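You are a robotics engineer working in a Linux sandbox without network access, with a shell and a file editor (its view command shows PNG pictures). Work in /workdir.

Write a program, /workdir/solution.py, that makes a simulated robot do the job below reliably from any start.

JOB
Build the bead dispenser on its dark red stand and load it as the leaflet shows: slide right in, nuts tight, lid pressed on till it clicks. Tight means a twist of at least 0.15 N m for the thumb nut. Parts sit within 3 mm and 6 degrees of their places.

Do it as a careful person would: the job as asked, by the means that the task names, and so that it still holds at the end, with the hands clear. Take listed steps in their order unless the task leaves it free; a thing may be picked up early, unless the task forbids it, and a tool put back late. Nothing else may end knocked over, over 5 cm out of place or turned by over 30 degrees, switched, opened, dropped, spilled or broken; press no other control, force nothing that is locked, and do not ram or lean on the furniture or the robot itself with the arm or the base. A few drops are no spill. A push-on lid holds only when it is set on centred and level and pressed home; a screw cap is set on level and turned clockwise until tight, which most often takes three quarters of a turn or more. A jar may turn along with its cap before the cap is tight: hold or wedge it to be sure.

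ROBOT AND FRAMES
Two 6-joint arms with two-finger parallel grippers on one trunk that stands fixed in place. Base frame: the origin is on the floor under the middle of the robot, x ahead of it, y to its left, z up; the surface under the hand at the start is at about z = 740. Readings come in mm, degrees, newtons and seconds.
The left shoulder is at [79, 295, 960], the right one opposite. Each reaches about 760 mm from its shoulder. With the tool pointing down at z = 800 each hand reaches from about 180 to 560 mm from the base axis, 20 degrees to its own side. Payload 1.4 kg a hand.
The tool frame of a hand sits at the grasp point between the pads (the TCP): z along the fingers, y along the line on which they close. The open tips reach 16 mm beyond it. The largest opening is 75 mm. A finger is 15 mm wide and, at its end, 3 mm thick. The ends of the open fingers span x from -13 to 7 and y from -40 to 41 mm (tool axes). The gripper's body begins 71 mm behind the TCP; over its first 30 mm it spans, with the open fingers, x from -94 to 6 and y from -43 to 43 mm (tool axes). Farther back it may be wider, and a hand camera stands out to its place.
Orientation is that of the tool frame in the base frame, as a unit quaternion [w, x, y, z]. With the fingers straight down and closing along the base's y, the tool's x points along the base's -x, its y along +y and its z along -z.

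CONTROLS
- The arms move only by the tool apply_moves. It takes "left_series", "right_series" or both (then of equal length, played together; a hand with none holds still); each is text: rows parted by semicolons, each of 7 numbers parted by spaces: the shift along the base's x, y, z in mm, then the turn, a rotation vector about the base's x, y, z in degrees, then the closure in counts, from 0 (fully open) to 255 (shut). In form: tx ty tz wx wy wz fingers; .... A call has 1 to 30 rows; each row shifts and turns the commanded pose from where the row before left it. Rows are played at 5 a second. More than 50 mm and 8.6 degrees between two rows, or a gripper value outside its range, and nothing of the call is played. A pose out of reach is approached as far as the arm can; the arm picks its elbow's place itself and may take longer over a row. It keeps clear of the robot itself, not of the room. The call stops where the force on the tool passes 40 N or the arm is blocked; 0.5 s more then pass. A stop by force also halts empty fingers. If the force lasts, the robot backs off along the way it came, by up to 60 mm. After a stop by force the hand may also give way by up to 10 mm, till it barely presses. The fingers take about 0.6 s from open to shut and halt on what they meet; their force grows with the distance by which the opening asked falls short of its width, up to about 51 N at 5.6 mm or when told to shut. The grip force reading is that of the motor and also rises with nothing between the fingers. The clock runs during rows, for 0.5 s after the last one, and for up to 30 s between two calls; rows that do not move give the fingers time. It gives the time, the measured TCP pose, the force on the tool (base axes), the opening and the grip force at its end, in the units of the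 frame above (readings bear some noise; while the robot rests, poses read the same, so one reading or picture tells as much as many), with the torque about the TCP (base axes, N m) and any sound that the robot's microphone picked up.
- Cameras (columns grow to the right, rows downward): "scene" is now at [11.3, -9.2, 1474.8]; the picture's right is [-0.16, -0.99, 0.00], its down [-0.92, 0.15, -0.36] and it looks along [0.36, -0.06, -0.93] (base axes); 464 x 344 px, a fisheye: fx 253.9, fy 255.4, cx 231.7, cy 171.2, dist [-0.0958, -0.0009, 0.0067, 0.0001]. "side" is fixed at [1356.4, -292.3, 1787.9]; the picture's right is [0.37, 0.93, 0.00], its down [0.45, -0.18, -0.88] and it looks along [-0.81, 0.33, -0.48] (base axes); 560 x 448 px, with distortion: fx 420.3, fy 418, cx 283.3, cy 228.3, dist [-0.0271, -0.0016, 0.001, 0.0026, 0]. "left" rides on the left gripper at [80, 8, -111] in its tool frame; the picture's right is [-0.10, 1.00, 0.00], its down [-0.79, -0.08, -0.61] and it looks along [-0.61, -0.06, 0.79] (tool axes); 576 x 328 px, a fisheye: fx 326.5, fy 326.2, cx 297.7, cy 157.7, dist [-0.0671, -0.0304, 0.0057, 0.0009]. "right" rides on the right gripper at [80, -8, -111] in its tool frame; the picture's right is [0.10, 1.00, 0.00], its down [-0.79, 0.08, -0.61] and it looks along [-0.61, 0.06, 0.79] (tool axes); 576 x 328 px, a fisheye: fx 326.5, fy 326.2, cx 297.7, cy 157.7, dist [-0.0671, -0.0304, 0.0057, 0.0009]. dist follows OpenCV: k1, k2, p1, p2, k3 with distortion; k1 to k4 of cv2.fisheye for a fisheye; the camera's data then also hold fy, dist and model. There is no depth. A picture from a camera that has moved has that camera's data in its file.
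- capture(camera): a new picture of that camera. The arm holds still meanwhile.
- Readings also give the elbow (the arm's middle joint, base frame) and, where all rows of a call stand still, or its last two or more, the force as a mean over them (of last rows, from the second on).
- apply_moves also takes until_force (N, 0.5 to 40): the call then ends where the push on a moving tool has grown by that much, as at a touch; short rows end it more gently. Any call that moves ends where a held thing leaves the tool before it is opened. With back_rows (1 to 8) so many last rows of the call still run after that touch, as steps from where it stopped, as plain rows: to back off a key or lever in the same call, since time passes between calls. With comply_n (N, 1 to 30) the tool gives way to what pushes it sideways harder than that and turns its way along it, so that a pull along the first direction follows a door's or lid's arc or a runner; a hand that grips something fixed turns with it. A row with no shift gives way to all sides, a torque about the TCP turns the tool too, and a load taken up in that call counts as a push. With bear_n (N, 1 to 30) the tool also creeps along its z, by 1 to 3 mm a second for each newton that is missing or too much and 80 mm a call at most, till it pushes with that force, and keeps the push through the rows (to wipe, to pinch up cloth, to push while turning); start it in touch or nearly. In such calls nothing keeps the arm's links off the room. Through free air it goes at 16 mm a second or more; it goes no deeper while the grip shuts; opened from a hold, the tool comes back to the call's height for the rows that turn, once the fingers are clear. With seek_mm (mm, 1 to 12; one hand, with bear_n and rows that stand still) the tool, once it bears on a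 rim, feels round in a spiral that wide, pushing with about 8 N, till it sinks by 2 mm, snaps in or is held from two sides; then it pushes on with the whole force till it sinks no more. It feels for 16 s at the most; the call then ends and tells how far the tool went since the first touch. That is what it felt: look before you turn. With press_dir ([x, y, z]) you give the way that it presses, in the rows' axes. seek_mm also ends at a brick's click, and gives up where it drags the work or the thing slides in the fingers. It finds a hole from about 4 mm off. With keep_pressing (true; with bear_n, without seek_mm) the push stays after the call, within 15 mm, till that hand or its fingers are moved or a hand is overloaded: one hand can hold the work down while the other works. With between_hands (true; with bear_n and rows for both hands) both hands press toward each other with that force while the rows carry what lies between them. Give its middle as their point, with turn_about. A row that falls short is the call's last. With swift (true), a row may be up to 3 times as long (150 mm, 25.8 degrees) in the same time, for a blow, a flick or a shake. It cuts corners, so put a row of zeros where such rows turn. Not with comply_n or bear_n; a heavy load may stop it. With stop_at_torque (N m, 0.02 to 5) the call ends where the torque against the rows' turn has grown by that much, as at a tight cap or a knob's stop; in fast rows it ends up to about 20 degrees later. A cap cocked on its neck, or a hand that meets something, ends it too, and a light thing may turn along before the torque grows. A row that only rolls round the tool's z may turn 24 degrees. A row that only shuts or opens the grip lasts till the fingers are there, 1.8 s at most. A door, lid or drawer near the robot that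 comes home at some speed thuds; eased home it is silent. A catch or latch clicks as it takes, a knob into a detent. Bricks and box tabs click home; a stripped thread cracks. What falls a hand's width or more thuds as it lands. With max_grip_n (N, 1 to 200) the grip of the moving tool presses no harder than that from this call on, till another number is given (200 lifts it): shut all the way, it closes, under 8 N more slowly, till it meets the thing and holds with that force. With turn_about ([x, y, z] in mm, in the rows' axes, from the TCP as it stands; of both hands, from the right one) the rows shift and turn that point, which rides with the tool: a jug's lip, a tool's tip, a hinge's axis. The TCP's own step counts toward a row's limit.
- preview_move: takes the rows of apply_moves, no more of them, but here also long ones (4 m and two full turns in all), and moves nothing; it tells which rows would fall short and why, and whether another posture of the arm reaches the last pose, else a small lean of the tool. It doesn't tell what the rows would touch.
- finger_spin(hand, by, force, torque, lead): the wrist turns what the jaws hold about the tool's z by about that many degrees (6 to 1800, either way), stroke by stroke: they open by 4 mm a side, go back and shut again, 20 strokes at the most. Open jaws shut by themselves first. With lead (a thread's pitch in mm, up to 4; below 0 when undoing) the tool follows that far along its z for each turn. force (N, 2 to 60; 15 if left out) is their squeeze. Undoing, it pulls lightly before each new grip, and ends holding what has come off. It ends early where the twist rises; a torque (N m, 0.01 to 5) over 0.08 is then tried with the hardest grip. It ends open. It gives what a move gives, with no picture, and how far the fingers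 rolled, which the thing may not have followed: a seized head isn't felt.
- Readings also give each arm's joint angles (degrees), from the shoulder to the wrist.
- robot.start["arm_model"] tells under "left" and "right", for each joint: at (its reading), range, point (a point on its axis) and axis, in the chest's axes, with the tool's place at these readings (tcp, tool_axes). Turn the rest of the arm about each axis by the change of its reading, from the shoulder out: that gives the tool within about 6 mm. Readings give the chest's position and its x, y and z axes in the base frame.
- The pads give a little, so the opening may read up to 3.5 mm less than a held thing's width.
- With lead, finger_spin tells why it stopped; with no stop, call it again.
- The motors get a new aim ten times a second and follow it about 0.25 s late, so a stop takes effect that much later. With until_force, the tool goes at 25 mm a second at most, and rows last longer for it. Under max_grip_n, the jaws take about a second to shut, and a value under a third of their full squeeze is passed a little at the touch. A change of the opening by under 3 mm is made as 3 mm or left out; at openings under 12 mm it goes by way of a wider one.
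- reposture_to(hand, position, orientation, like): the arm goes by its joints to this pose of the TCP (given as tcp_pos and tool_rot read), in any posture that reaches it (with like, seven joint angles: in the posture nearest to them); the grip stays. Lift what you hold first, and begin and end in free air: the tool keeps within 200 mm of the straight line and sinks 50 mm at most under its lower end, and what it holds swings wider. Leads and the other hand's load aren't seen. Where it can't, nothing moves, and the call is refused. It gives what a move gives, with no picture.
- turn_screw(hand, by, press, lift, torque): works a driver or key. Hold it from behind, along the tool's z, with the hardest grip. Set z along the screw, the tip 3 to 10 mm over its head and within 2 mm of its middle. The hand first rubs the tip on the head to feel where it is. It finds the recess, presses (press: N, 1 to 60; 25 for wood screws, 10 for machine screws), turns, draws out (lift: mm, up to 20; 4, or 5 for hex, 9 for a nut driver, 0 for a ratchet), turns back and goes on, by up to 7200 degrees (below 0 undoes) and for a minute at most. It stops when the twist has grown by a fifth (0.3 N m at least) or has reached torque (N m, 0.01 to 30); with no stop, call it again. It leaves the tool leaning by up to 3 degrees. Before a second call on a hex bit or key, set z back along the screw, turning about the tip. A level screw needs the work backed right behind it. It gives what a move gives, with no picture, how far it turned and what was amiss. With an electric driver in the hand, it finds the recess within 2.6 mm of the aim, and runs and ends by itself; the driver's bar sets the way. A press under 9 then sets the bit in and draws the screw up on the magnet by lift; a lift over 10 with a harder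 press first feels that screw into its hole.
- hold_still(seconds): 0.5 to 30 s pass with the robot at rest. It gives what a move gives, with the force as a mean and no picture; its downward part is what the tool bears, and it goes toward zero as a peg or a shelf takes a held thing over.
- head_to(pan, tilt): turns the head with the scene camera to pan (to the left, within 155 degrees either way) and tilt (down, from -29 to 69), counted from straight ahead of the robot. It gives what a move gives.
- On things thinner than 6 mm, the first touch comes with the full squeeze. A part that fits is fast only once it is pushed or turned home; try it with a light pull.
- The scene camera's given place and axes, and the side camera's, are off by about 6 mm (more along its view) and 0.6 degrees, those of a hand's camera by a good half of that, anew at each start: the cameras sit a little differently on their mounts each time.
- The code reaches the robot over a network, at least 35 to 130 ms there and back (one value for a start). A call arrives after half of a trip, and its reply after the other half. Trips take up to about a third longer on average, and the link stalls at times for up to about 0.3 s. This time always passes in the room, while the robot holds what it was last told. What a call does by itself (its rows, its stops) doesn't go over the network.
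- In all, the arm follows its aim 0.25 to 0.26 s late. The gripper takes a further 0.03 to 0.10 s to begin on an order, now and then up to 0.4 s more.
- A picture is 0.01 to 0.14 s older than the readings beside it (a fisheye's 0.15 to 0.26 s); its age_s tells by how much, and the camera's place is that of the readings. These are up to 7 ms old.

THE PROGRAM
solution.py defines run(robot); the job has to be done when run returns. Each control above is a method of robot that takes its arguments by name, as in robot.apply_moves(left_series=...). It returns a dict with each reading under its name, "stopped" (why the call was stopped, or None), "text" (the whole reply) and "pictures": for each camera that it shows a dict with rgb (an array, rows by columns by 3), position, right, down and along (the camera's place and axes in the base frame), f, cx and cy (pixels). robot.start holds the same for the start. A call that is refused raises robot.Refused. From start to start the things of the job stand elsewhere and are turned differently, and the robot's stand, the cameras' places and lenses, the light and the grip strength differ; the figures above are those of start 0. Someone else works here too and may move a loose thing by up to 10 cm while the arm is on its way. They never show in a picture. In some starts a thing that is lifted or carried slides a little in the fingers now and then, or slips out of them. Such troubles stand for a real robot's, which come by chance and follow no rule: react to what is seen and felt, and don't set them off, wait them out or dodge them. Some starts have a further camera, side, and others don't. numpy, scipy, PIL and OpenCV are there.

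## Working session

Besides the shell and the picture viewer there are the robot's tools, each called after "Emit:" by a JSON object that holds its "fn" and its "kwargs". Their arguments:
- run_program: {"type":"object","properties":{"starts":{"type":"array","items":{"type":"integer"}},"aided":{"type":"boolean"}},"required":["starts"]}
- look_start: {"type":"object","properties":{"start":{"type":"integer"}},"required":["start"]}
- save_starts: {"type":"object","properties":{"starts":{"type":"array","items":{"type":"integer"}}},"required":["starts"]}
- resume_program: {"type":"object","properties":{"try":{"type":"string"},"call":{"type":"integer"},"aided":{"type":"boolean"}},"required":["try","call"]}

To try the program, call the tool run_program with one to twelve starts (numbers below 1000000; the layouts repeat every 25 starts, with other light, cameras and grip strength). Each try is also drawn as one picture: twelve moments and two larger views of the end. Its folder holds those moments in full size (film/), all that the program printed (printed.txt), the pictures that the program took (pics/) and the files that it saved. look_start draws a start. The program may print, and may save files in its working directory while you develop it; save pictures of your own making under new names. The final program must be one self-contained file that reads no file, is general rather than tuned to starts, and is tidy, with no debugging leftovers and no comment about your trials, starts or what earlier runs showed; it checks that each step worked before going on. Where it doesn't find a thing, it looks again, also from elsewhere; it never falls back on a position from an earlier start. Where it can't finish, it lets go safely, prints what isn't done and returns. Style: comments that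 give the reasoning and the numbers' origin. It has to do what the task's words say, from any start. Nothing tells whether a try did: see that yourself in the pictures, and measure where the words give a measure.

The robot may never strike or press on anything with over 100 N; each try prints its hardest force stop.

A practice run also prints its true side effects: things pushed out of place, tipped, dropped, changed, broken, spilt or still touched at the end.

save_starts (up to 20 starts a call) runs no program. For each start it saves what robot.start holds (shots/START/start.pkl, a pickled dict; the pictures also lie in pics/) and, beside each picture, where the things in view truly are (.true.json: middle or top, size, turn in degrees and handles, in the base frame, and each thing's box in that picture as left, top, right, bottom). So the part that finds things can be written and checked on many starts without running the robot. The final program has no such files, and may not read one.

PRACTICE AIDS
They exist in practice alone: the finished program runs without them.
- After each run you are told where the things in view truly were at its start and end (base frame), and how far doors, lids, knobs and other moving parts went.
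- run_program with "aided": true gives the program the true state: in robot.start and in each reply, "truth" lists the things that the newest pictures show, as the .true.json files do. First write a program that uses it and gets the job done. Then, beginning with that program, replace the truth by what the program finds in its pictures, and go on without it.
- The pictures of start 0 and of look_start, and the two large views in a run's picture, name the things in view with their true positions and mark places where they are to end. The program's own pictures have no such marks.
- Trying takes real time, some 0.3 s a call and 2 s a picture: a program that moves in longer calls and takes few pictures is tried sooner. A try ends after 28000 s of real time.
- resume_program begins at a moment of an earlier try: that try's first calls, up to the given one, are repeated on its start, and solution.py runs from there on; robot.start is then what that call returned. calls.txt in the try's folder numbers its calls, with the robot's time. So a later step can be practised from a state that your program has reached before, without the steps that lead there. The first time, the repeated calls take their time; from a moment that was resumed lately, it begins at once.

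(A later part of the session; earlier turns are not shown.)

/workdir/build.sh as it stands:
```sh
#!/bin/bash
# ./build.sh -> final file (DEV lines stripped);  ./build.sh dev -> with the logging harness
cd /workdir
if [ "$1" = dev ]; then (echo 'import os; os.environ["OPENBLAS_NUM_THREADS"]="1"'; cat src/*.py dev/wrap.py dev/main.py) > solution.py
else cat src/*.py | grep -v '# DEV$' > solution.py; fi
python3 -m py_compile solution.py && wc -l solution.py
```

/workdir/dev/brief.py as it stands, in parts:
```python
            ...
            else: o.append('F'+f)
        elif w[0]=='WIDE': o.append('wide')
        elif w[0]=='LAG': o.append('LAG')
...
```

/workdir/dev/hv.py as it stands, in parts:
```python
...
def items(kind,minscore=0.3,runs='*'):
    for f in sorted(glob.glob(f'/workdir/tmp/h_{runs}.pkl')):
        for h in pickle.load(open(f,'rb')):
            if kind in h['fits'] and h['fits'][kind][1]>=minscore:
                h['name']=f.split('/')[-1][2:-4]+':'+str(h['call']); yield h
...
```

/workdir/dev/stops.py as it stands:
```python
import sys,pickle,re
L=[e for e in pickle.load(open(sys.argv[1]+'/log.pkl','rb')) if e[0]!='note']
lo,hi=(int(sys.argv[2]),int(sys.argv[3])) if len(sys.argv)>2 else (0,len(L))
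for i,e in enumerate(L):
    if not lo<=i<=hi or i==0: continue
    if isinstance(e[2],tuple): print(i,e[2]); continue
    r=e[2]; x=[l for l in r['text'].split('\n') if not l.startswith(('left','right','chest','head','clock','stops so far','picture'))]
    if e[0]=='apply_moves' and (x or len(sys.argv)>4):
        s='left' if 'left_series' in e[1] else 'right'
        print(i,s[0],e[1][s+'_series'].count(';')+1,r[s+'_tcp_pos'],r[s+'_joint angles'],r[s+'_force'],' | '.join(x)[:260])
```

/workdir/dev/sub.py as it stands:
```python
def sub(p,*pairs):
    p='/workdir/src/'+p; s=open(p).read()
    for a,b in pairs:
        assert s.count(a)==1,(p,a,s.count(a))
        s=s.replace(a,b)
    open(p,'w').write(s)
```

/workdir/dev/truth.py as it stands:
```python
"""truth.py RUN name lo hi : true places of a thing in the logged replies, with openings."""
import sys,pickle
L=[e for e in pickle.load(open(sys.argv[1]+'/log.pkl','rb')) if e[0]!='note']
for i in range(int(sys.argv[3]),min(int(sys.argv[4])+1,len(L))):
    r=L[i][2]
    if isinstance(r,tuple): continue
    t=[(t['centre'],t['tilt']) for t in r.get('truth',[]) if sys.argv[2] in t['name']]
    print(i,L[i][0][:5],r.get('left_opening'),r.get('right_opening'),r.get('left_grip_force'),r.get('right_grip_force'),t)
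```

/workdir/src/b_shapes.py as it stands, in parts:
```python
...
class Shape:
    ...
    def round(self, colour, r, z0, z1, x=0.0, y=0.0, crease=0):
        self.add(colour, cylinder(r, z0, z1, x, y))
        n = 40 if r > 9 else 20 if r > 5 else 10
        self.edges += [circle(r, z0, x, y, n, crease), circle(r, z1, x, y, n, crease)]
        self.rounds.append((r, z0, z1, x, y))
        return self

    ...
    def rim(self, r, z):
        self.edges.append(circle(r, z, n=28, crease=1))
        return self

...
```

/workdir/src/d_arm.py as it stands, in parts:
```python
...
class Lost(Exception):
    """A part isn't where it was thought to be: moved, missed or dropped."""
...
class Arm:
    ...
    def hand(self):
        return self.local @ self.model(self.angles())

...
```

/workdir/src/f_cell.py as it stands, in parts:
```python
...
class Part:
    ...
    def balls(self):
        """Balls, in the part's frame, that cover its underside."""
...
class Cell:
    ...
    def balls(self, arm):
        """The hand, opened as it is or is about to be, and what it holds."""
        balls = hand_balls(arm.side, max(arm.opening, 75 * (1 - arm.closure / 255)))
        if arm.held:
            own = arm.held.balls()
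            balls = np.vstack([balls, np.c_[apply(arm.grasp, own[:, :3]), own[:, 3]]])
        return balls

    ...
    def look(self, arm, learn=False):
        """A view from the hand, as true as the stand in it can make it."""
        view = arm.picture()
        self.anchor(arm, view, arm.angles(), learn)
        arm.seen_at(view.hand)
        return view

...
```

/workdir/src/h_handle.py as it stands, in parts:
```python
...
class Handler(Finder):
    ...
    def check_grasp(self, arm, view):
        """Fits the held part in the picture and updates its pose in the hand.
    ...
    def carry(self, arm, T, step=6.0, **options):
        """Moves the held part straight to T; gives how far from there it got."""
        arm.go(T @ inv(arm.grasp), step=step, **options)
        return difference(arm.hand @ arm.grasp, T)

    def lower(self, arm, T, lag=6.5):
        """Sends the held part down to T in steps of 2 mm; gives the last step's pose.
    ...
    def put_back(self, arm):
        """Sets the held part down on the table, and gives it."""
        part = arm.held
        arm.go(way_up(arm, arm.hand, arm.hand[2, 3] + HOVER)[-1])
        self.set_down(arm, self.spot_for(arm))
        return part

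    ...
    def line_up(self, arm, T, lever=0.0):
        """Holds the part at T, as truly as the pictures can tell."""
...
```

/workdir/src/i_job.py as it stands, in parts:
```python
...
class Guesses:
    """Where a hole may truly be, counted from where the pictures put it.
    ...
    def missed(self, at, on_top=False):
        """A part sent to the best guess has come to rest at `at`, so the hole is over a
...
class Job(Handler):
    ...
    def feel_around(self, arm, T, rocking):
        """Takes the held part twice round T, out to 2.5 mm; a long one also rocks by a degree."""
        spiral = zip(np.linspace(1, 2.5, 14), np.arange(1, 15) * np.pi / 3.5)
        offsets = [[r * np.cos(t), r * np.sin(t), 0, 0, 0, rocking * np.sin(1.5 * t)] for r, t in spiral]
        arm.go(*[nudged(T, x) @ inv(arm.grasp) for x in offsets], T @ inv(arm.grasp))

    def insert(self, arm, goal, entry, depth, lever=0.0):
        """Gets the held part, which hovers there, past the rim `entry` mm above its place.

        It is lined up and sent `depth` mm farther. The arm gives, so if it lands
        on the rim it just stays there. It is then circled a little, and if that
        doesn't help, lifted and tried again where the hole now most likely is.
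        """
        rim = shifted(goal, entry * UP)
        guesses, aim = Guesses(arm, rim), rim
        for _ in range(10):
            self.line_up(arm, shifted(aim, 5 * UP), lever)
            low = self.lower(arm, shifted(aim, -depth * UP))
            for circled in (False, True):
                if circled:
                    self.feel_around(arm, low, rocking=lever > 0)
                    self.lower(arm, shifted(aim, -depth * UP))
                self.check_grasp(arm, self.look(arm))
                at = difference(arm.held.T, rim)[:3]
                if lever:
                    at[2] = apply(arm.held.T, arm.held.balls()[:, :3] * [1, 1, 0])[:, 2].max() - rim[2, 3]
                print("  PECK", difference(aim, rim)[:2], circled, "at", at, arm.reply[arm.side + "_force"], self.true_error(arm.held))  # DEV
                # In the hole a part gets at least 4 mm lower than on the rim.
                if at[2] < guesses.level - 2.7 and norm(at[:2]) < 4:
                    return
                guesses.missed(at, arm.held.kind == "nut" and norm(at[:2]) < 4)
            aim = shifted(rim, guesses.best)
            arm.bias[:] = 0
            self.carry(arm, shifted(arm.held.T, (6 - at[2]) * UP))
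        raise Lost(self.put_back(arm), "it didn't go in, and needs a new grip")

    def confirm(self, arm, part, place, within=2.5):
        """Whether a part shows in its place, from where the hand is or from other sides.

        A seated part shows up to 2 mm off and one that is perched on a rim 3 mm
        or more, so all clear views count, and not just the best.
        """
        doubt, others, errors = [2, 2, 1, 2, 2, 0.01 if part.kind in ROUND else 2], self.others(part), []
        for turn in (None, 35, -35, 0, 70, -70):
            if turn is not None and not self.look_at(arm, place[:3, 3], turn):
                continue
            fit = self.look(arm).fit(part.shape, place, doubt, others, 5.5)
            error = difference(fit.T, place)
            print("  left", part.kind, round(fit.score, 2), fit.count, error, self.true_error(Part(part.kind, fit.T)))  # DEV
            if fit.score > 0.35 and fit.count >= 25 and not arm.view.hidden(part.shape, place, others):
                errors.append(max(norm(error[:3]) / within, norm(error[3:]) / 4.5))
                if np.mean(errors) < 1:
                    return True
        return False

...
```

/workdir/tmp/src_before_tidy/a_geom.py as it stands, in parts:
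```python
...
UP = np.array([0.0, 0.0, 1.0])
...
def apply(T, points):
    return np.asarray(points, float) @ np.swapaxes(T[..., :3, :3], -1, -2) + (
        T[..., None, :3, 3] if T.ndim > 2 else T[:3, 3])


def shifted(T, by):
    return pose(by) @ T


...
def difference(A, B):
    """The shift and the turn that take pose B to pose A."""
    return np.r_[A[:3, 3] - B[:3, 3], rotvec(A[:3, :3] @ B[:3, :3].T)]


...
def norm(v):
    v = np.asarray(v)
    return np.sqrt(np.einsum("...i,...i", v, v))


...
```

```bash
cd /workdir; awk '/STEP nut 1/,/STEP nut 2/' runs/033_start113/out.txt | awk -F'#' '$2>=128 && $2<=186' | cut -c1-150 | grep -v "^   held\|refit" | head -50;  awk '/STEP nut 1/,/STEP nut 2/' runs/033_start113/out.txt | awk -F'#' '$2>=128 && $2<=186' | grep held | head -12 | cut -c1-120; python3 dev/truth.py runs/033_start113 "thumb nut" 150 181 | cut -c1-140 | awk 'NR%2==1'
```

```text
  closed 20.0 [ 0.27 -0.32  0.19] #128
  sight 122 [ 0.  0. 40.  0.  0.  0.] #130
  line [ 0.74  1.46  2.11  0.   -0.2  -0.13] TRUE [-1.5 -0.3  2.1] tilt 4 #137
  line [ 0.69  1.45 -0.25  0.16  0.23 -0.21] TRUE [-1.4 -0.3  1.7] tilt 4 #140
  line [1.08 1.25 0.77 0.19 0.29 0.04] TRUE [-1.2  0.1  1.8] tilt 4 #143
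     low 11.8 [-0.87  0.54  0.64  0.27  0.52 -0.04] [-4.5, 2.3, -1.3] #144
     low 9.8 [-0.65  0.26  0.    0.    0.28 -0.02] [-0.6, -0.3, -1.7] #145
     low 7.9 [-0.36  0.1   0.27 -0.05  0.12 -0.01] [-0.3, 0.6, -0.2] #146
     low 5.9 [-0.11 -0.89  0.73 -0.11 -0.03 -0.14] [3.0, -0.6, 0.0] #147
     low 3.9 [-0.54 -0.51  1.7  -0.11 -0.03  0.  ] [8.6, -4.3, 4.2] #148
     low 2.0 [-0.24 -0.11  3.07 -0.01  0.02 -0.03] [2.0, -0.8, 3.6] #149
     low 0.0 [-0.2   0.1   4.84 -0.01  0.02  0.05] [5.3, -2.1, 6.6] #150
  PECK [0. 0.] False at [ 0.13  0.53 -2.45] [5.3, -2.1, 6.6] TRUE [-1.4  0.   2.5] tilt 0 #151
     low 3.5 [-0.97 -1.24  2.46  0.37 -0.16 -0.1 ] [-7.7, 2.5, -2.0] #153
     low 1.8 [-0.92 -1.    3.92  0.06 -0.04  0.01] [-3.9, -1.2, 1.6] #154
     low 0.0 [-0.95 -0.42  5.09  0.02  0.06  0.01] [-7.6, 0.2, 4.1] #155
  PECK [0. 0.] True at [ 0.05  0.64 -2.48] [-7.6, 0.2, 4.1] TRUE [-1.5 -0.1  2.5] tilt 0 #156
  line [ 0.96  2.52 -3.63  0.74 -0.23 -0.02] TRUE [-1.4 -0.2  2.4] tilt 2 #163
  line [ 1.26  0.7   1.1   0.14 -0.46  0.08] TRUE [-1.6  0.1  2.1] tilt 2 #169
  line [ 0.04  1.36 -0.19  0.22 -0.03 -0.21] TRUE [-1.3 -0.1  1.8] tilt 3 #172
     low 11.0 [-0.8   0.29  1.64  0.2   0.02 -0.19] [1.8, -0.9, 0.8] #173
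     low 9.1 [ 0.49  0.38  2.69 -0.15  0.25 -0.05] [-5.2, 1.3, -0.9] #174
     low 7.3 [-0.19  0.12  0.71 -0.14  0.25 -0.03] [4.9, -1.3, 0.4] #175
     low 5.5 [ 0.27  0.45  1.35  0.01  0.19 -0.02] [3.5, -1.7, 0.3] #176
     low 3.7 [ 0.34  0.15  2.87  0.    0.19 -0.1 ] [-0.4, 0.6, 0.8] #177
     low 1.8 [ 0.32 -0.35  3.21 -0.15  0.25 -0.11] [2.6, -0.9, 1.6] #178
     low 0.0 [ 0.62  0.34  4.62 -0.04 -0.59 -0.27] [7.1, -3.5, 5.7] #179
  PECK [-1.12 -1.04] False at [ 0.3   0.55 -2.47] [7.1, -3.5, 5.7] TRUE [-1.4  0.1  2.5] tilt 0 #180
     low 3.5 [ 0.59  0.57  2.26  0.35 -0.44 -0.03] [-7.2, 2.6, -2.1] #182
     low 1.8 [ 0.47  0.11  3.62  0.24 -0.49 -0.1 ] [6.7, -2.2, 4.2] #183
     low 0.0 [ 0.55  0.15  4.98  0.2  -0.38  0.07] [2.3, -0.5, 5.3] #184
  PECK [-1.12 -1.04] True at [ 0.3   0.61 -2.5 ] [2.3, -0.5, 5.3] TRUE [-1.5  0.2  2.5] tilt 0 #185
   held 0.56 51 [-0.22 -0.12  0.24  1.49  0.34 -0.  ] anchor 0.0 0 #130
   held 0.76 51 [ 1.05  0.78 -0.91  0.14 -0.15 -0.  ] anchor 0.7 211 #132
   held 0.7 50 [ 0.13 -0.23  0.01 -0.32 -0.21 -0.  ] anchor 0.82 187 #134
   held 0.74 50 [-0.1   0.12 -0.01  0.12  0.02  0.  ] anchor 0.85 196 #137
   held 0.75 50 [-0.26  0.15  0.02  0.05  0.33  0.  ] anchor 0.85 193 #140
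   held 0.73 50 [-0.01  0.01 -0.02  0.06  0.17  0.  ] anchor 0.83 195 #143
   held 0.78 51 [ 0.29  0.16 -0.01  1.21 -0.99  0.  ] anchor 0.83 180 #151
   held 0.72 52 [ 0.16  0.36 -0.03  1.28 -0.88  0.  ] anchor 0.84 186 #156
   held 0.82 55 [ 0.14  0.12  0.01  0.8  -0.56 -0.  ] anchor 0.82 184 #163
   held 0.76 56 [ 0.11 -0.08  0.    0.06 -0.26 -0.  ] anchor 0.83 190 #169
   held 0.88 58 [ 0.09  0.07 -0.03  0.29 -0.3  -0.  ] anchor 0.84 183 #172
   held 0.84 59 [ 0.14  0.22  0.02  1.05 -0.81  0.  ] anchor 0.82 189 #180
150 apply 19.7 0.0 53.9 41.8 [([533.0, 135.0, 840.0], 0), ([611.0, 292.0, 747.0], 0)]
152 apply 19.7 0.0 54.0 41.8 [([533.0, 135.0, 840.0], 0), ([611.0, 292.0, 747.0], 0)]
154 apply 19.7 0.0 53.8 41.8 [([533.0, 135.0, 840.0], 0), ([611.0, 292.0, 747.0], 0)]
156 captu None None None None [([533.0, 135.0, 840.0], 0), ([611.0, 292.0, 747.0], 0)]
158 apply 19.7 0.0 53.8 41.8 [([533.0, 134.0, 848.0], 1), ([611.0, 292.0, 747.0], 0)]
160 apply 19.7 0.0 53.4 41.8 [([533.0, 135.0, 847.0], 1), ([611.0, 292.0, 747.0], 0)]
162 apply 19.7 0.0 53.6 41.7 [([533.0, 136.0, 844.0], 2), ([611.0, 292.0, 747.0], 0)]
164 apply 19.7 0.0 54.1 41.5 [([533.0, 134.0, 849.0], 2), ([611.0, 292.0, 747.0], 0)]
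166 apply 19.7 0.0 54.0 41.4 [([531.0, 135.0, 846.0], 2), ([611.0, 292.0, 747.0], 0)]
168 apply 19.7 0.0 54.1 41.7 [([533.0, 134.0, 849.0], 2), ([611.0, 292.0, 747.0], 0)]
170 apply 19.7 0.0 54.4 42.3 [([534.0, 134.0, 850.0], 3), ([611.0, 292.0, 747.0], 0)]
172 captu None None None None [([532.0, 135.0, 848.0], 3), ([611.0, 292.0, 747.0], 0)]
174 apply 19.7 0.0 54.1 41.4 [([533.0, 135.0, 847.0], 3), ([611.0, 292.0, 747.0], 0)]
176 apply 19.7 0.0 53.7 41.6 [([533.0, 135.0, 842.0], 3), ([611.0, 292.0, 747.0], 0)]
178 apply 19.7 0.0 53.7 41.9 [([533.0, 135.0, 840.0], 0), ([611.0, 292.0, 747.0], 0)]
180 captu None None None None [([533.0, 135.0, 840.0], 0), ([611.0, 292.0, 747.0], 0)]
```

```bash
cd /workdir; cat > dev/pecks.py <<'EOF'
import glob,re,numpy as np,collections,sys
D=collections.defaultdict(list)
for f in sorted(glob.glob('runs/0*/out.txt')):
    if int(f[5:8])<int(sys.argv[1]): continue
    kind=None;first=True
    for l in open(f):
        if l.startswith('TAKE'): kind=l.split()[1]; lean=l.split()[4]; first=True
        if 'PECK' in l and 'TRUE' in l and kind!='lid':
            g=[np.array(x.replace(',',' ').split(),float) for x in re.findall(r'\[([^\]]*)\]',l)]
            at,err=g[1],g[-1]
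            D[kind].append((f[5:-8],first,at[2],at[2]-err[2],err[2],np.hypot(*at[:2]),lean,g[2][2])); first=False
for k,L in D.items():
    F=[x for x in L if x[1] and x[5]<4]
    e=np.array([x[4] for x in F]); print(k,len(F),'z err mean/sd',e.mean().round(2),e.std().round(2),'range',e.min(),e.max())
    print('  in :',sorted(round(float(x[2]),1) for x in F if x[3]<-2.7))
    print('  out:',sorted((round(float(x[2]),1),round(float(x[3]),1)) for x in F if x[3]>=-2.7))
EOF
python3 dev/pecks.py 24
```

```text
slide 27 z err mean/sd -0.12 1.4 range -4.4 2.7
  in : [-9.7, -9.0, -8.9, -8.2, -7.9, -7.4, -7.3, -7.3, -6.5, -6.4, -6.2, -5.8, -5.0, -4.8, -4.8, -4.6, -4.1, -1.9, -1.7]
  out: [(-4.0, 0.4), (-1.8, -1.3), (-1.0, 0.6), (0.1, 0.8), (0.2, -0.9), (0.2, 0.2), (0.8, 1.0), (1.3, 0.2)]
cover 27 z err mean/sd 0.3 0.8 range -0.9 2.9
  in : [-11.5, -9.3, -8.6, -8.5, -8.5, -8.2, -8.0, -8.0, -7.9, -7.7, -7.5, -7.2, -7.2, -7.2, -6.8, -6.8, -6.7, -6.4, -5.4, -5.3, -5.2, -5.0, -4.1, -4.0, -3.7]
  out: [(-1.6, -0.7), (0.5, 0.7)]
nut 57 z err mean/sd -0.33 1.62 range -9.5 2.5
  in : [-6.6, -6.2, -6.1, -5.6, -5.6, -5.5, -5.4, -5.4, -5.4, -5.3, -5.3, -5.3, -5.2, -5.1, -5.1, -5.1, -5.1, -4.9, -4.7, -4.7, -4.7, -4.7, -4.6, -4.5, -4.5, -4.5, -4.4, -4.4, -4.2, -4.1, -4.0, -3.9, -3.7, -3.6, -3.5, -3.4, -2.5]
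  out: [(-3.7, -0.0), (-3.5, 6.0), (-2.6, 0.0), (-2.3, -2.0), (-2.0, -0.0), (-1.7, 0.0), (-1.5, -0.0), (-1.1, -0.0), (-0.9, 0.0), (-0.9, 1.0), (-0.7, -1.0), (-0.5, 0.0), (-0.5, 0.0), (-0.3, -1.0), (-0.2, -0.0), (-0.1, -1.0), (0.5, 1.0), (0.8, -0.0), (0.8, 1.1), (1.5, 1.0)]
cup 27 z err mean/sd 0.65 0.83 range -1.4 3.3
  in : [-4.6, -4.3, -4.3, -4.2, -4.2, -4.2, -4.2, -4.2, -4.2, -4.1, -4.1, -4.1, -4.0, -4.0, -4.0, -4.0, -3.9, -3.8, -3.8, -3.7, -3.7, -2.9, -2.7, -1.5]
  out: [(-1.7, -0.3), (-1.1, -2.3), (1.0, -2.3)]
tube 26 z err mean/sd -0.24 0.91 range -2.8 1.1
  in : [-11.0, -9.8, -9.1, -8.0, -7.7, -7.4, -6.1, -6.0, -6.0, -5.9, -5.5, -5.3, -5.0, -4.9, -4.6, -4.4, -3.9, -3.2]
  out: [(-3.9, -2.3), (-3.1, -0.3), (-3.0, -1.3), (-1.2, -1.3), (-0.3, -0.3), (0.1, -0.3), (0.6, -0.3), (0.7, -0.2)]
```

```bash
cd /workdir; cat > /tmp/e.py <<'EOF'
from sub import sub
sub('i_job.py',
('''    def insert(self, arm, goal, entry, depth, lever=0.0):
''','''    def place_at(self, arm, rim, long):
        """Where a picture shows the held part, counted from `rim`; of a `long` one the higher end counts."""
        self.check_grasp(arm, self.look(arm))
        at = difference(arm.held.T, rim)[:3]
        if long:
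            at[2] = apply(arm.held.T, arm.held.balls()[:, :3] * [1, 1, 0])[:, 2].max() - rim[2, 3]
        return at

    def is_caught(self, arm):
        """Whether the held part stays put when the hand pulls it 4 mm to either side.

        The pull is across the line of sight, where pictures are good to 0.3 mm.
        """
        rest, across, places = arm.held.T, arm.hand[:3, 1], []
        arm.bias[:] = 0
        for way in (4, -4):
            self.carry(arm, shifted(rest, way * across))
            places.append(self.place_at(arm, rest, False) @ across)
        self.carry(arm, rest)
        print("  CAUGHT", arm.held.kind, np.round(places, 1), round(places[0] - places[1], 1))  # DEV
        return places[0] - places[1] < 3

    def insert(self, arm, goal, entry, depth, lever=0.0):
'''),
('''                self.check_grasp(arm, self.look(arm))
                at = difference(arm.held.T, rim)[:3]
                if lever:
                    at[2] = apply(arm.held.T, arm.held.balls()[:, :3] * [1, 1, 0])[:, 2].max() - rim[2, 3]
''','''                at = self.place_at(arm, rim, lever > 0)
'''),
('''                # In the hole a part gets at least 4 mm lower than on the rim.
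                if at[2] < guesses.level - 2.7 and norm(at[:2]) < 4:
                    return
                guesses.missed(at, arm.held.kind == "nut" and norm(at[:2]) < 4)
''','''                # In the hole a part is now about 5 mm lower than on the rim, but a picture may
                # be 3 mm wrong about that. So in a deep hole it has to go on, and in a shallow
                # one it has to be held from the sides, unless it is in beyond doubt.
                sunk, near = guesses.level - at[2], norm(at[:2]) < 4
                if near and entry <= 13 and self.is_caught(arm): pass  # DEV
                if near and entry > 13 and sunk > 1.2:
                    self.lower(arm, shifted(aim, -13 * UP))
                    at = self.place_at(arm, rim, lever > 0)
                    print("  DEEP", at, self.true_error(arm.held))  # DEV
                    if at[2] < -7:
                        return
                elif near and entry <= 13 and (sunk > 3.8 or (sunk > 1.2 or circled) and self.is_caught(arm)):
                    return
                guesses.missed(at, near and arm.held.kind == "nut")
'''))
EOF
cd dev; PYTHONPATH=. python3 /tmp/e.py; cd ..; ./build.sh dev; sed -i "s/        elif w\[0\]=='WIDE'/        elif w[0]=='CAUGHT': o.append('span'+w[-1])\n        elif w[0]=='DEEP': o.append('deep'+l.split(']')[0].split()[-1])\n        elif w[0]=='WIDE'/" dev/brief.py
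```

```text
2339 solution.py
```

Emit:
{"fn": "run_program", "kwargs": {"starts": [113,117,118,119,127,128], "aided": true}}

```text
start 113: the program ran to its end; ended at 1288 s after 836 calls; force stops 0; side effects: none; picture: runs/034_start113/film.png
truly, at the start (base frame, mm): dispenser slide middle [402.0, 358.0, 759.0], turned -77.0 degrees; dispenser cover middle [569.0, 504.0, 750.0], turned 29.0 degrees; dispenser tube middle [383.0, 159.0, 781.0], turned -72.0 degrees; catch cup middle [503.0, -97.0, 749.0], turned -84.0 degrees; gumball bead middle [447.0, 97.0, 750.0], turned 162.0 degrees; gumball bead middle [368.0, -18.0, 750.0], turned 58.0 degrees; gumball bead middle [425.0, -55.0, 764.0], turned -90.0 degrees; thumb nut middle [482.0, 371.0, 747.0], turned -51.0 degrees; thumb nut middle [611.0, 292.0, 747.0], turned -74.0 degrees; dispenser lid middle [608.0, 71.0, 746.0], turned -100.0 degrees; bead rest middle [425.0, -5.0, 747.0], turned -90.0 degrees; capsule cup middle [530.0, -225.0, 754.0], turned -90.0 degrees; capsule cup middle [485.0, -298.0, 754.0], turned -90.0 degrees
truly, at the end (base frame, mm): dispenser slide middle [505.0, 163.0, 819.0], turned -90.0 degrees; dispenser cover middle [506.0, 179.0, 832.0], turned -89.0 degrees; dispenser tube middle [506.0, 179.0, 868.0], turned -67.0 degrees; catch cup middle [430.0, 145.0, 753.0], turned -58.0 degrees; gumball bead middle [506.0, 180.0, 849.0], turned -97.0 degrees; gumball bead middle [506.0, 182.0, 810.0], turned 14.0 degrees; gumball bead middle [505.0, 178.0, 829.0], turned 38.0 degrees; thumb nut middle [477.0, 225.0, 834.0], turned -175.0 degrees; thumb nut middle [533.0, 135.0, 834.0], turned 164.0 degrees; dispenser lid middle [506.0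, 179.0, 910.0], turned 170.0 degrees

start 117: the program ran to its end; ended at 1052 s after 681 calls; force stops 0; side effects: none; picture: runs/034_start117/film.png
truly, at the start (base frame, mm): dispenser slide middle [443.0, -5.0, 759.0], turned -41.0 degrees; dispenser cover middle [622.0, -198.0, 750.0], turned -134.0 degrees; dispenser tube middle [312.0, -568.0, 781.0], turned -179.0 degrees; catch cup middle [429.0, -471.0, 749.0], turned 89.0 degrees; gumball bead middle [291.0, -412.0, 762.0], turned 145.0 degrees; gumball bead middle [224.0, -370.0, 750.0], turned 89.0 degrees; gumball bead middle [149.0, -507.0, 750.0], turned -72.0 degrees; thumb nut middle [406.0, -145.0, 747.0], turned -140.0 degrees; thumb nut middle [555.0, -362.0, 747.0], turned 136.0 degrees; dispenser lid middle [264.0, -503.0, 746.0], turned -145.0 degrees; bead rest middle [226.0, -445.0, 747.0], turned -135.0 degrees; dispenser leaflet middle [494.0, -642.0, 873.0], turned -139.0 degrees; capsule cup middle [145.0, -675.0, 754.0], turned -135.0 degrees; capsule cup middle [62.0, -695.0, 754.0], turned -135.0 degrees
truly, at the end (base frame, mm): dispenser slide middle [401.0, -383.0, 819.0], turned -135.0 degrees; dispenser cover middle [414.0, -371.0, 832.0], turned -135.0 degrees; dispenser tube middle [414.0, -371.0, 868.0], turned -179.0 degrees; catch cup middle [336.0, -343.0, 753.0], turned -41.0 degrees; gumball bead middle [413.0, -369.0, 810.0], turned -19.0 degrees; gumball bead middle [413.0, -370.0, 849.0], turned -64.0 degrees; gumball bead middle [415.0, -372.0, 830.0], turned 102.0 degrees; thumb nut middle [402.0, -423.0, 834.0], turned -177.0 degrees; thumb nut middle [426.0, -320.0, 834.0], turned 101.0 degrees; dispenser lid middle [414.0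, -371.0, 910.0], turned -145.0 degrees; bead rest middle [226.0, -445.0, 747.0], turned -135.0 degrees; capsule cup middle [145.0, -675.0, 754.0], turned -135.0 degrees; capsule cup middle [62.0, -695.0, 754.0], turned -135.0 degrees; capsule cup middle [117.0, -753.0, 754.0], turned -135.0 degrees; dispenser leaflet middle [494.0, -642.0, 873.0], turned -139.0 degrees; puffy flower charm middle [43.0, -798.0, 746.0], turned -105.0 degrees

start 118: the program ran to its end; ended at 1328 s after 890 calls; force stops 0; side effects: none; picture: runs/034_start118/film.png
truly, at the start (base frame, mm): dispenser slide middle [364.0, 478.0, 759.0], turned -131.0 degrees; dispenser cover middle [560.0, 473.0, 750.0], turned -162.0 degrees; dispenser tube middle [509.0, -146.0, 781.0], turned 39.0 degrees; catch cup middle [583.0, -144.0, 749.0], turned 17.0 degrees; gumball bead middle [422.0, 42.0, 750.0], turned -53.0 degrees; gumball bead middle [485.0, -24.0, 762.0], turned -19.0 degrees; gumball bead middle [530.0, -58.0, 762.0], turned 66.0 degrees; thumb nut middle [359.0, 243.0, 747.0], turned 156.0 degrees; thumb nut middle [561.0, 310.0, 747.0], turned 162.0 degrees; dispenser lid middle [635.0, -34.0, 746.0], turned 30.0 degrees; capsule cup middle [535.0, -298.0, 754.0], turned -90.0 degrees; bead rest middle [503.0, 6.0, 747.0], turned -80.0 degrees; puffy flower charm middle [595.0, -384.0, 746.0], turned -60.0 degrees; puffy heart charm middle [605.0, -450.0, 746.0], turned -85.0 degrees; puffy butterfly charm middle [601.0, -510.0, 746.0], turned -78.0 degrees; capsule cup middle [615.0, -300.0, 754.0], turned -90.0 degrees
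truly, at the end (base frame, mm): dispenser slide middle [555.0, 162.0, 819.0], turned -90.0 degrees; dispenser cover middle [554.0, 180.0, 832.0], turned 90.0 degrees; dispenser tube middle [554.0, 180.0, 868.0], turned -172.0 degrees; catch cup middle [479.0, 146.0, 753.0], turned -37.0 degrees; gumball bead middle [556.0, 180.0, 830.0], turned -15.0 degrees; gumball bead middle [553.0, 180.0, 850.0], turned 114.0 degrees; thumb nut middle [583.0, 135.0, 834.0], turned -180.0 degrees; thumb nut middle [527.0, 225.0, 834.0], turned -90.0 degrees; dispenser lid middle [554.0, 180.0, 910.0], turned -6.0 degrees

start 119: the program ran to its end; ended at 1046 s after 712 calls; force stops 0; side effects: none; picture: runs/034_start119/film.png
truly, at the start (base frame, mm): dispenser slide middle [440.0, 292.0, 759.0], turned 90.0 degrees; dispenser cover middle [582.0, 359.0, 750.0], turned -156.0 degrees; dispenser tube middle [636.0, -110.0, 781.0], turned 0.0 degrees; catch cup middle [656.0, -37.0, 749.0], turned -134.0 degrees; gumball bead middle [506.0, 43.0, 750.0], turned -57.0 degrees; gumball bead middle [421.0, -26.0, 750.0], turned -123.0 degrees; gumball bead middle [399.0, -121.0, 750.0], turned -173.0 degrees; thumb nut middle [393.0, 174.0, 747.0], turned -90.0 degrees; thumb nut middle [587.0, 250.0, 747.0], turned 103.0 degrees; dispenser lid middle [550.0, -45.0, 746.0], turned -157.0 degrees; capsule cup middle [535.0, -348.0, 754.0], turned -90.0 degrees; puffy flower charm middle [594.0, -435.0, 746.0], turned -60.0 degrees; bead rest middle [475.0, -55.0, 747.0], turned -90.0 degrees; capsule cup middle [580.0, -275.0, 754.0], turned -90.0 degrees; puffy heart charm middle [605.0, -500.0, 746.0], turned -85.0 degrees; capsule cup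 middle [615.0, -350.0, 754.0], turned -90.0 degrees
truly, at the end (base frame, mm): dispenser slide middle [555.0, 112.0, 819.0], turned -90.0 degrees; dispenser cover middle [555.0, 129.0, 832.0], turned 91.0 degrees; dispenser tube middle [556.0, 129.0, 868.0], turned 158.0 degrees; catch cup middle [479.0, 96.0, 753.0], turned -135.0 degrees; gumball bead middle [556.0, 130.0, 849.0], turned 30.0 degrees; gumball bead middle [555.0, 132.0, 810.0], turned 177.0 degrees; gumball bead middle [556.0, 128.0, 829.0], turned -101.0 degrees; thumb nut middle [583.0, 85.0, 834.0], turned -77.0 degrees; thumb nut middle [527.0, 175.0, 834.0], turned 54.0 degrees; dispenser lid middle [556.0, 129.0, 910.0], turned -168.0 degrees

start 127: the program ran to its end; ended at 1178 s after 775 calls; force stops 0; side effects: none; picture: runs/034_start127/film.png
truly, at the start (base frame, mm): dispenser slide middle [445.0, 218.0, 759.0], turned 172.0 degrees; dispenser cover middle [643.0, 270.0, 750.0], turned -59.0 degrees; dispenser tube middle [526.0, -206.0, 781.0], turned 151.0 degrees; catch cup middle [576.0, -349.0, 749.0], turned 116.0 degrees; gumball bead middle [418.0, -58.0, 762.0], turned -36.0 degrees; gumball bead middle [382.0, -129.0, 750.0], turned 36.0 degrees; gumball bead middle [472.0, -279.0, 750.0], turned 12.0 degrees; thumb nut middle [493.0, 161.0, 747.0], turned 75.0 degrees; thumb nut middle [682.0, 97.0, 747.0], turned -153.0 degrees; dispenser lid middle [636.0, -162.0, 746.0], turned 64.0 degrees; bead rest middle [425.0, -131.0, 747.0], turned -76.0 degrees
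truly, at the end (base frame, mm): dispenser slide middle [605.0, -38.0, 819.0], turned -90.0 degrees; dispenser cover middle [604.0, -20.0, 832.0], turned -90.0 degrees; dispenser tube middle [605.0, -20.0, 868.0], turned 150.0 degrees; catch cup middle [529.0, -53.0, 753.0], turned 81.0 degrees; gumball bead middle [605.0, -21.0, 830.0], turned 115.0 degrees; thumb nut middle [633.0, -65.0, 834.0], turned 5.0 degrees; thumb nut middle [577.0, 25.0, 834.0], turned 171.0 degrees; dispenser lid middle [605.0, -20.0, 910.0], turned 67.0 degrees

start 128: the program ran to its end; ended at 1185 s after 800 calls; force stops 0; side effects: none; picture: runs/034_start128/film.png
truly, at the start (base frame, mm): dispenser slide middle [402.0, 277.0, 759.0], turned 88.0 degrees; dispenser cover middle [628.0, 183.0, 750.0], turned 76.0 degrees; dispenser tube middle [552.0, -107.0, 781.0], turned 164.0 degrees; catch cup middle [306.0, -82.0, 749.0], turned -45.0 degrees; gumball bead middle [492.0, -2.0, 754.0], turned -109.0 degrees; gumball bead middle [452.0, -139.0, 762.0], turned -141.0 degrees; gumball bead middle [405.0, -196.0, 750.0], turned 139.0 degrees; thumb nut middle [413.0, 54.0, 747.0], turned -170.0 degrees; thumb nut middle [518.0, 218.0, 747.0], turned -85.0 degrees; dispenser lid middle [491.0, -271.0, 746.0], turned 12.0 degrees; capsule cup middle [535.0, -448.0, 754.0], turned -90.0 degrees; capsule cup middle [580.0, -375.0, 754.0], turned -90.0 degrees; puffy flower charm middle [594.0, -535.0, 746.0], turned -60.0 degrees; capsule cup middle [615.0, -450.0, 754.0], turned -90.0 degrees; bead rest middle [470.0, -152.0, 747.0], turned -92.0 degrees; puffy heart charm middle [605.0, -600.0, 746.0], turned -85.0 degrees
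truly, at the end (base frame, mm): dispenser slide middle [555.0, 12.0, 819.0], turned -90.0 degrees; dispenser cover middle [555.0, 29.0, 832.0], turned 91.0 degrees; dispenser tube middle [556.0, 29.0, 868.0], turned 164.0 degrees; catch cup middle [480.0, -4.0, 753.0], turned 40.0 degrees; gumball bead middle [555.0, 29.0, 849.0], turned -49.0 degrees; gumball bead middle [557.0, 29.0, 829.0], turned -163.0 degrees; thumb nut middle [527.0, 75.0, 834.0], turned 176.0 degrees; thumb nut middle [583.0, -15.0, 834.0], turned -51.0 degrees; dispenser lid middle [556.0, 29.0, 910.0], turned 10.0 degrees; capsule cup middle [535.0, -448.0, 754.0], turned -90.0 degrees
```

```bash
cd /workdir; python3 dev/brief.py runs/034_*
```

```text
== runs/034_start113
slide: l0.4/0 peck1 deep-12.24 c0.97 | cover: l5.1/25 peck1 deep-12.57 c0.78 | nut 1: l3.8/0 peck1 span0.3 peck1 span0.0 span2.8 c0.11 c0.18 c0.25 c0.22 c0.14 c0.23 <nut: it didn't stay in its place> l8.3/-10 <nut: the hand can't get down to it> l8.6/30 peck1 span0.1 c0.8 T(l20) 6.1t,3h | nut 2: l46.1/-130 l2.8/0 peck1 span-0.2 c0.86 T(l0) 6.1t,3h | catch cup: ASIDE l5.6/0 l7.0/35 peck1 span0.7 c0.77 | tube: l2.0/0 peck3 deep-14.17 c0.73 | bead 1: l2.9/0 c0.8 | bead 2: l5.4/0 c0.78 | bead 3: l5.9/-15 c0.67 | count of the beads: pile0.78 | lid: l9.0/35 F5.6 peck1 F6.9 c0.91 <Done: the dispenser is built and loaded.>
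== runs/034_start117
slide: r0.0/0 peck1 deep-11.44 c0.95 | cover: r6.1/30 peck1 deep-12.28 c0.81 | nut 1: r2.8/0 peck1 span-0.2 c0.83 T(r0) 6.1t,3h | nut 2: r3.5/0 peck1 span-0.1 c0.77 T(r0) 6.1t,3h | catch cup: r6.0/-20 peck1 span0.1 c0.86 | tube: r0.0/0 peck1 deep-11.91 c0.68 | bead 1: r3.1/0 c0.71 | bead 2: r3.6/-15 c0.71 | bead 3: r5.0/-25 c0.71 | count of the beads: pile0.77 | lid: r1.6/0 F6.0 peck1 F13.8 c0.76 <Done: the dispenser is built and loaded.>
== runs/034_start118
slide: l6.7/-10 peck1 deep-12.54 c0.97 | cover: l5.1/25 peck1 deep-11.68 c0.71 | nut 1: l8.6/30 peck1 span0.2 peck2 span0.2 c0.76 T(l40) 6.2t,3h | nut 2: l3.0/0 peck1 span-0.0 peck1 span0.0 span0.1 c0.11 c0.14 c0.12 c0.13 c0.16 c0.19 <nut: it didn't stay in its place> l46.6/-130 r15.5/-40 wide ASIDE r2.8/0 l2.8/0 peck1 span-0.3 c0.84 T(l10) 6.2t,3h | catch cup: r11.5/40 peck1 span2.3 span0.1 c0.76 | tube: ASIDE r5.4/0 wide l5.4/25 peck1 wide deep-14.58 c0.59 | bead 1: l3.9/0 c0.68 | bead 2: l8.1/20 c0.7 | bead 3: l8.5/35 c0.67 | count of the beads: pile1.0 | lid: l13.3/45 F2.7 peck1 F8.4 c0.85 <Done: the dispenser is built and loaded.>
== runs/034_start119
slide: l7.3/-15 peck1 deep-3.07 peck1 deep-14.4 c0.96 | cover: l4.8/20 peck1 deep-10.82 c0.8 | nut 1: l8.6/30 peck1 span0.2 peck1 span0.2 c0.74 T(l40) 6.2t,3h | nut 2: l6.1/-5 peck1 span-0.2 c0.85 T(l10) 6.1t,3h | catch cup: r10.7/45 peck1 span0.5 c0.68 | tube: ASIDE r13.4/35 l5.4/25 peck1 deep-11.47 c0.62 | bead 1: l3.9/0 c0.48 | bead 2: l5.6/0 c0.65 | bead 3: l8.5/-20 c0.59 | count of the beads: pile0.31 | lid: l8.2/30 F2.5 peck1 F14.3 c0.8 <Done: the dispenser is built and loaded.>
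== runs/034_start127
slide: ASIDE l8.5/0 wide r8.5/40 peck1 deep-12.85 c0.92 | cover: l9.4/45 peck1 deep-14.93 c0.6 | nut 1: r11.5/45 peck1 span0.1 peck1 span0.1 span0.1 c0.71 T(r50) 6.3t,3h | nut 2: l12.5/45 peck1 span0.1 c0.9 T(l50) 6.1t,3h | catch cup: r6.0/30 peck1 span-0.1 c0.76 | tube: r14.5/45 peck1 deep-14.14 c0.57 | bead 1: r5.8/0 c0.6 | bead 2: r5.8/0 c0.6 | bead 3: r7.0/0 c0.54 | count of the beads: pile0.73 | lid: r12.0/45 F2.0 peck1 F4.2 peck1 F11.4 c0.82 c0.82 <Done: the dispenser is built and loaded.>
== runs/034_start128
slide: ASIDE l7.4/0 r7.4/35 peck1 deep-14.61 c0.96 | cover: l6.1/30 peck1 deep-10.88 c0.77 | nut 1: l10.9/40 peck1 span0.1 c0.73 T(l50) 6.4t,3h | nut 2: l4.7/0 peck1 span4.3 span5.1 peck2 span-0.4 c0.81 T(l25) 6.1t,3h | catch cup: ASIDE l19.7/40 l6.0/30 peck1 span0.6 c0.7 | tube: l12.8/40 peck1 deep-11.38 c0.48 | bead 1: l4.8/0 c0.66 | bead 2: r5.8/0 c0.45 | bead 3: r7.9/0 c0.57 | count of the beads: pile0.9 | lid: r11.6/45 <lid: it isn't where it was> r11.6/45 F2.1 peck1 F9.6 c0.88 <Done: the dispenser is built and loaded.>
```

```bash
cd /workdir; for r in 113 118 119 127 128; do echo == $r; awk '/STEP nut 1/,/STEP catch/' runs/034_start$r/out.txt | grep "TAKE\|PECK\|CAUGHT" | sed 's/  */ /g' | cut -c1-125 | head -16; done;  python3 dev/truth.py runs/034_start118 "thumb nut" $(grep -m3 CAUGHT runs/034_start118/out.txt | tail -1 | awk -F'#' '{print $2-8, $2}') | cut -c1-140; python3 dev/stops.py runs/034_start118 $(grep -m3 CAUGHT runs/034_start118/out.txt | tail -1 | awk -F'#' '{print $2-8, $2}') all | cut -c1-150
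```

```text
== 113
TAKE nut left 3.8 0 205 [503.91 379.54 739.43] #130
 PECK [0. 0.] False at [ 1.56 1.68 -1.04] [-4.9, 1.6, 5.8] TRUE [ 0.3 -0.5 -1. ] tilt 1 #171
 CAUGHT nut [3.6 3.4] 0.3 #176
 PECK [0. 0.] True at [ 2.54 1.45 -0.96] [6.1, -3.1, 8.7] TRUE [-0.4 -0.6 -1. ] tilt 1 #182
 CAUGHT nut [2.4 2.4] 0.0 #187
 CAUGHT nut [3.2 0.3] 2.8 #192
TAKE nut left 8.3 -10 205 [629.87 296.85 739.64] #225
TAKE nut left 8.6 30 5 [632.9 299.18 738.54] #245
 PECK [0. 0.] False at [ 0.06 -1.49 -4.55] [5.0, -0.5, 6.8] TRUE [0.5 0.1 0.4] tilt 0 #274
 CAUGHT nut [ 0. -0.1] 0.1 #279
TAKE nut left 46.1 -130 70 [622.49 279.17 752.91] #392
TAKE nut left 2.8 0 5 [316.44 233.08 738.79] #421
 PECK [0. 0.] False at [-0.05 -0.39 -6.3 ] [-6.4, 2.1, 1.1] TRUE [-0.5 -0. -1.3] tilt 0 #446
 CAUGHT nut [-0.1 0.2] -0.2 #451
== 118
TAKE nut left 8.6 30 5 [367.49 239.47 742.14] #129
 PECK [0. 0.] False at [ 1.53 -1.19 0.79] [-6.9, 2.2, 6.8] TRUE [-0.3 -0.5 -0.2] tilt 3 #154
 CAUGHT nut [1.7 1.5] 0.2 #159
 PECK [0. 0.] True at [ 4.25 -0.88 1.14] [-4.6, 1.3, 4.3] TRUE [ 0.4 -0.9 0.1] tilt 4 #165
 PECK [-1.08 0.72] False at [-0.94 0.14 -4.33] [-1.8, 0.4, 6.0] TRUE [ 0.5 -0.9 0.7] tilt 0 #177
 CAUGHT nut [ 0. -0.2] 0.2 #182
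TAKE nut left 3.0 0 200 [570.68 307.57 738.08] #321
 PECK [0. 0.] False at [ 0.92 2.13 -0.32] [2.7, -1.1, 13.0] TRUE [ 1.4 0.9 -0.3] tilt 2 #360
 CAUGHT nut [0.1 0.1] -0.0 #365
 PECK [0. 0.] True at [ 0.92 1.94 -0.4 ] [2.3, -2.6, 11.6] TRUE [ 0.6 0.9 -0.4] tilt 2 #371
 CAUGHT nut [0.1 0.1] 0.0 #376
 CAUGHT nut [-0. -0.1] 0.1 #381
TAKE nut left 46.6 -130 45 [562.69 283.1 751.81] #406
TAKE nut right 15.5 -40 180 [370.93 196.49 750.72] #433
TAKE nut right 2.8 0 5 [ 382.54 -201.75 737.71] #461
TAKE nut left 2.8 0 330 [342.74 -9.95 740. ] #476
== 119
TAKE nut left 8.6 30 5 [397.47 178.08 739.13] #136
 PECK [0. 0.] False at [ 0.42 -0.29 -0.24] [-3.3, 1.2, 6.4] TRUE [-0.2 -0.6 -0.2] tilt 3 #173
 CAUGHT nut [0.9 0.8] 0.2 #178
 PECK [0. 0.] True at [-0.31 0.18 -4.4 ] [1.8, -0.9, 7.1] TRUE [ 0.4 -0.2 0.6] tilt 0 #182
 CAUGHT nut [ 0.1 -0.1] 0.2 #187
TAKE nut left 6.1 -5 195 [597.76 251.54 739.1 ] #323
 PECK [0. 0.] False at [ 0.55 2.02 -6.69] [6.6, 0.1, 4.1] TRUE [-1.6 0.6 -1.7] tilt 0 #348
 CAUGHT nut [-0. 0.2] -0.2 #353
== 127
TAKE nut right 11.5 45 145 [489.29 159.84 742.05] #162
 PECK [0. 0.] False at [ 0.67 0.16 -0.1 ] [-2.7, -1.1, 11.1] TRUE [ 0.4 -1.3 -0.1] tilt 1 #191
 CAUGHT nut [0.1 0.1] 0.1 #196
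 PECK [0. 0.] True at [-0.04 0.36 -0.87] [-13.0, -5.0, 9.4] TRUE [ 0.1 -0.9 0.1] tilt 1 #201
 CAUGHT nut [ 0. -0.1] 0.1 #206
 CAUGHT nut [0.1 0. ] 0.1 #211
TAKE nut left 12.5 45 70 [678.03 95.85 739.61] #386
 PECK [0. 0.] False at [ 0.65 -0.56 -4.08] [-4.1, 2.3, 6.5] TRUE [1. 0.7 0.9] tilt 0 #413
 CAUGHT nut [ 0. -0.1] 0.1 #418
== 128
TAKE nut left 10.9 40 5 [520.39 226.25 739.41] #152
 PECK [0. 0.] False at [ 0.01 0.37 -4.61] [-4.3, 4.5, 4.0] TRUE [0.2 0.1 0.4] tilt 0 #187
 CAUGHT nut [ 0. -0.1] 0.1 #192
TAKE nut left 4.7 0 165 [416.11 61.62 739.96] #354
 PECK [0. 0.] False at [ 1.12 -1.85 -1.67] [-6.8, 2.8, 4.9] TRUE [-2.7 0.1 -1.7] tilt 2 #393
 CAUGHT nut [ 0. -4.3] 4.3 #398
 CAUGHT nut [ 1.2 -3.9] 5.1 #403
 PECK [0. 0.] True at [ 7.24 -4.03 -6.45] [7.8, -2.8, 3.2] TRUE [-1.6 0.1 -1.5] tilt 2 #408
 PECK [0.13 0.96] False at [ 0.18 2.25 -6.4 ] [-1.4, 1.2, 4.2] TRUE [-1.9 0.2 -1.4] tilt 0 #423
 CAUGHT nut [-0.1 0.4] -0.4 #428
357 apply 21.0 0.0 49.8 38.6 [([583.0, 135.0, 834.0], 0), ([527.0, 227.0, 845.0], 2)]
358 apply 21.0 0.0 50.8 38.6 [([583.0, 135.0, 834.0], 0), ([527.0, 228.0, 845.0], 2)]
359 apply 21.0 0.0 50.5 39.0 [([583.0, 135.0, 834.0], 0), ([527.0, 228.0, 845.0], 2)]
360 captu None None None None [([583.0, 135.0, 834.0], 0), ([527.0, 228.0, 845.0], 2)]
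361 apply 21.0 0.0 50.8 38.6 [([583.0, 135.0, 834.0], 0), ([528.0, 228.0, 845.0], 2)]
362 captu None None None None [([583.0, 135.0, 834.0], 0), ([528.0, 228.0, 845.0], 2)]
363 apply 21.0 0.0 49.8 38.6 [([583.0, 135.0, 834.0], 0), ([527.0, 228.0, 845.0], 3)]
364 captu None None None None [([583.0, 135.0, 834.0], 0), ([527.0, 228.0, 845.0], 3)]
365 apply 21.0 0.0 50.7 38.7 [([583.0, 135.0, 834.0], 0), ([527.0, 228.0, 845.0], 2)]
357 l 1 [527.3, 228.7, 852.7] [13.1, 47.1, 0.0, 67.0, 66.4, 88.1, -105.9] [-0.6, 0.3, 6.5] 
358 l 1 [527.4, 229.8, 852.6] [13.0, 46.7, 0.0, 67.8, 65.6, 88.1, -105.9] [3.7, -0.7, 9.6] 
359 l 1 [527.5, 229.6, 851.9] [13.1, 46.6, 0.0, 68.1, 65.4, 88.2, -105.9] [2.7, -1.1, 13.0] 
361 l 2 [528.1, 229.4, 853.4] [13.1, 47.3, 0.0, 66.5, 66.8, 88.2, -105.9] [-2.5, 0.5, 1.7] 
363 l 2 [527.5, 230.9, 853.2] [12.9, 45.4, 0.0, 70.0, 63.7, 88.2, -106.4] [5.1, -2.7, 6.4] 
365 l 1 [527.8, 230.9, 853.1] [12.8, 46.2, 0.0, 68.5, 65.0, 88.1, -106.5] [-6.5, 0.3, 1.5] 
```

```bash
cd /workdir; python3 - <<'EOF'
p='src/i_job.py'; s=open(p).read()
a=s.index('    def is_caught(self, arm):'); b=s.index('    def confirm(self')
s=s[:a]+'''    def gauge(self, arm, rim, guesses):
        """Sets the held nut on top of its stud, 4 mm off the middle, to see how high that is.

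        A picture may be 3 mm wrong about a nut's height, and it sinks by only 5.
        """
        guesses.best = 4 * arm.hand[:3, 1]
        self.line_up(arm, shifted(rim, guesses.best + 5 * UP))
        self.lower(arm, shifted(rim, guesses.best - 8 * UP))
        at = self.place_at(arm, rim, False)
        print("  GAUGE", at, self.true_error(arm.held))  # DEV
        guesses.missed(at, 2.5 < norm(at[:2]) < 6.5 and abs(at[2]) < 4.5)
        self.lift_off(arm, guesses.level - at[2])

    def lift_off(self, arm, sunk):
        """Takes the held part, which is `sunk` mm below a rim, straight up to 6 mm above it."""
        arm.bias[:] = 0
        self.carry(arm, shifted(arm.held.T, (6 + sunk) * UP))

    def insert(self, arm, goal, entry, depth, lever=0.0):
        """Gets the held part, which hovers there, past the rim `entry` mm above its place.

        It is lined up and sent `depth` mm farther. The arm gives, so if it lands
        on the rim it just stays there. It is then circled a little, and if that
        doesn't help, lifted and tried again where the hole now most likely is.
        """
        rim, nut = shifted(goal, entry * UP), arm.held.kind == "nut"
        guesses = Guesses(arm, rim)
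        if nut:
            self.gauge(arm, rim, guesses)
        for _ in range(10):
            aim = shifted(rim, guesses.best)
            self.line_up(arm, shifted(aim, (guesses.level + 5) * UP), lever)
            low = self.lower(arm, shifted(aim, (guesses.level - depth) * UP))
            for circled in (False, True):
                if circled:
                    self.feel_around(arm, low, rocking=lever > 0)
                    self.lower(arm, shifted(aim, (guesses.level - depth) * UP))
                at = self.place_at(arm, rim, lever > 0)
                print("  PECK", difference(aim, rim)[:2], circled, "at", at, arm.reply[arm.side + "_force"], self.true_error(arm.held))  # DEV
                # In the hole a part is now at least 4 mm lower than on the rim. A deep
                # hole allows for a surer test: the part has to follow on to 13 mm.
                near, needed = norm(at[:2]) < 4, 7 if entry > 13 else 2.7
                if near and entry > 13 and at[2] < -1.2:
                    self.lower(arm, shifted(aim, -13 * UP))
                    at = self.place_at(arm, rim, lever > 0)
                    print("  DEEP", at, self.true_error(arm.held))  # DEV
                if near and at[2] < guesses.level - needed:
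                    return
                guesses.missed(at, near and nut)
            self.lift_off(arm, guesses.level - at[2])
        raise Lost(self.put_back(arm), "it didn't go in, and needs a new grip")

'''+s[b:]
open(p,'w').write(s)
p='dev/brief.py'; s=open(p).read()
s=s.replace("elif w[0]=='CAUGHT': o.append('span'+w[-1])","elif w[0]=='GAUGE': o.append('g'+l.split(']')[0].split()[-1])").replace("elif w[0]=='DEEP': o.append('deep'+l.split(']')[0].split()[-1])","elif w[0]=='DEEP' and float(l.split(']')[0].split()[-1])>-9: o.append('deep'+l.split(']')[0].split()[-1])")
open(p,'w').write(s)
EOF
./build.sh dev
```

```text
2340 solution.py
```

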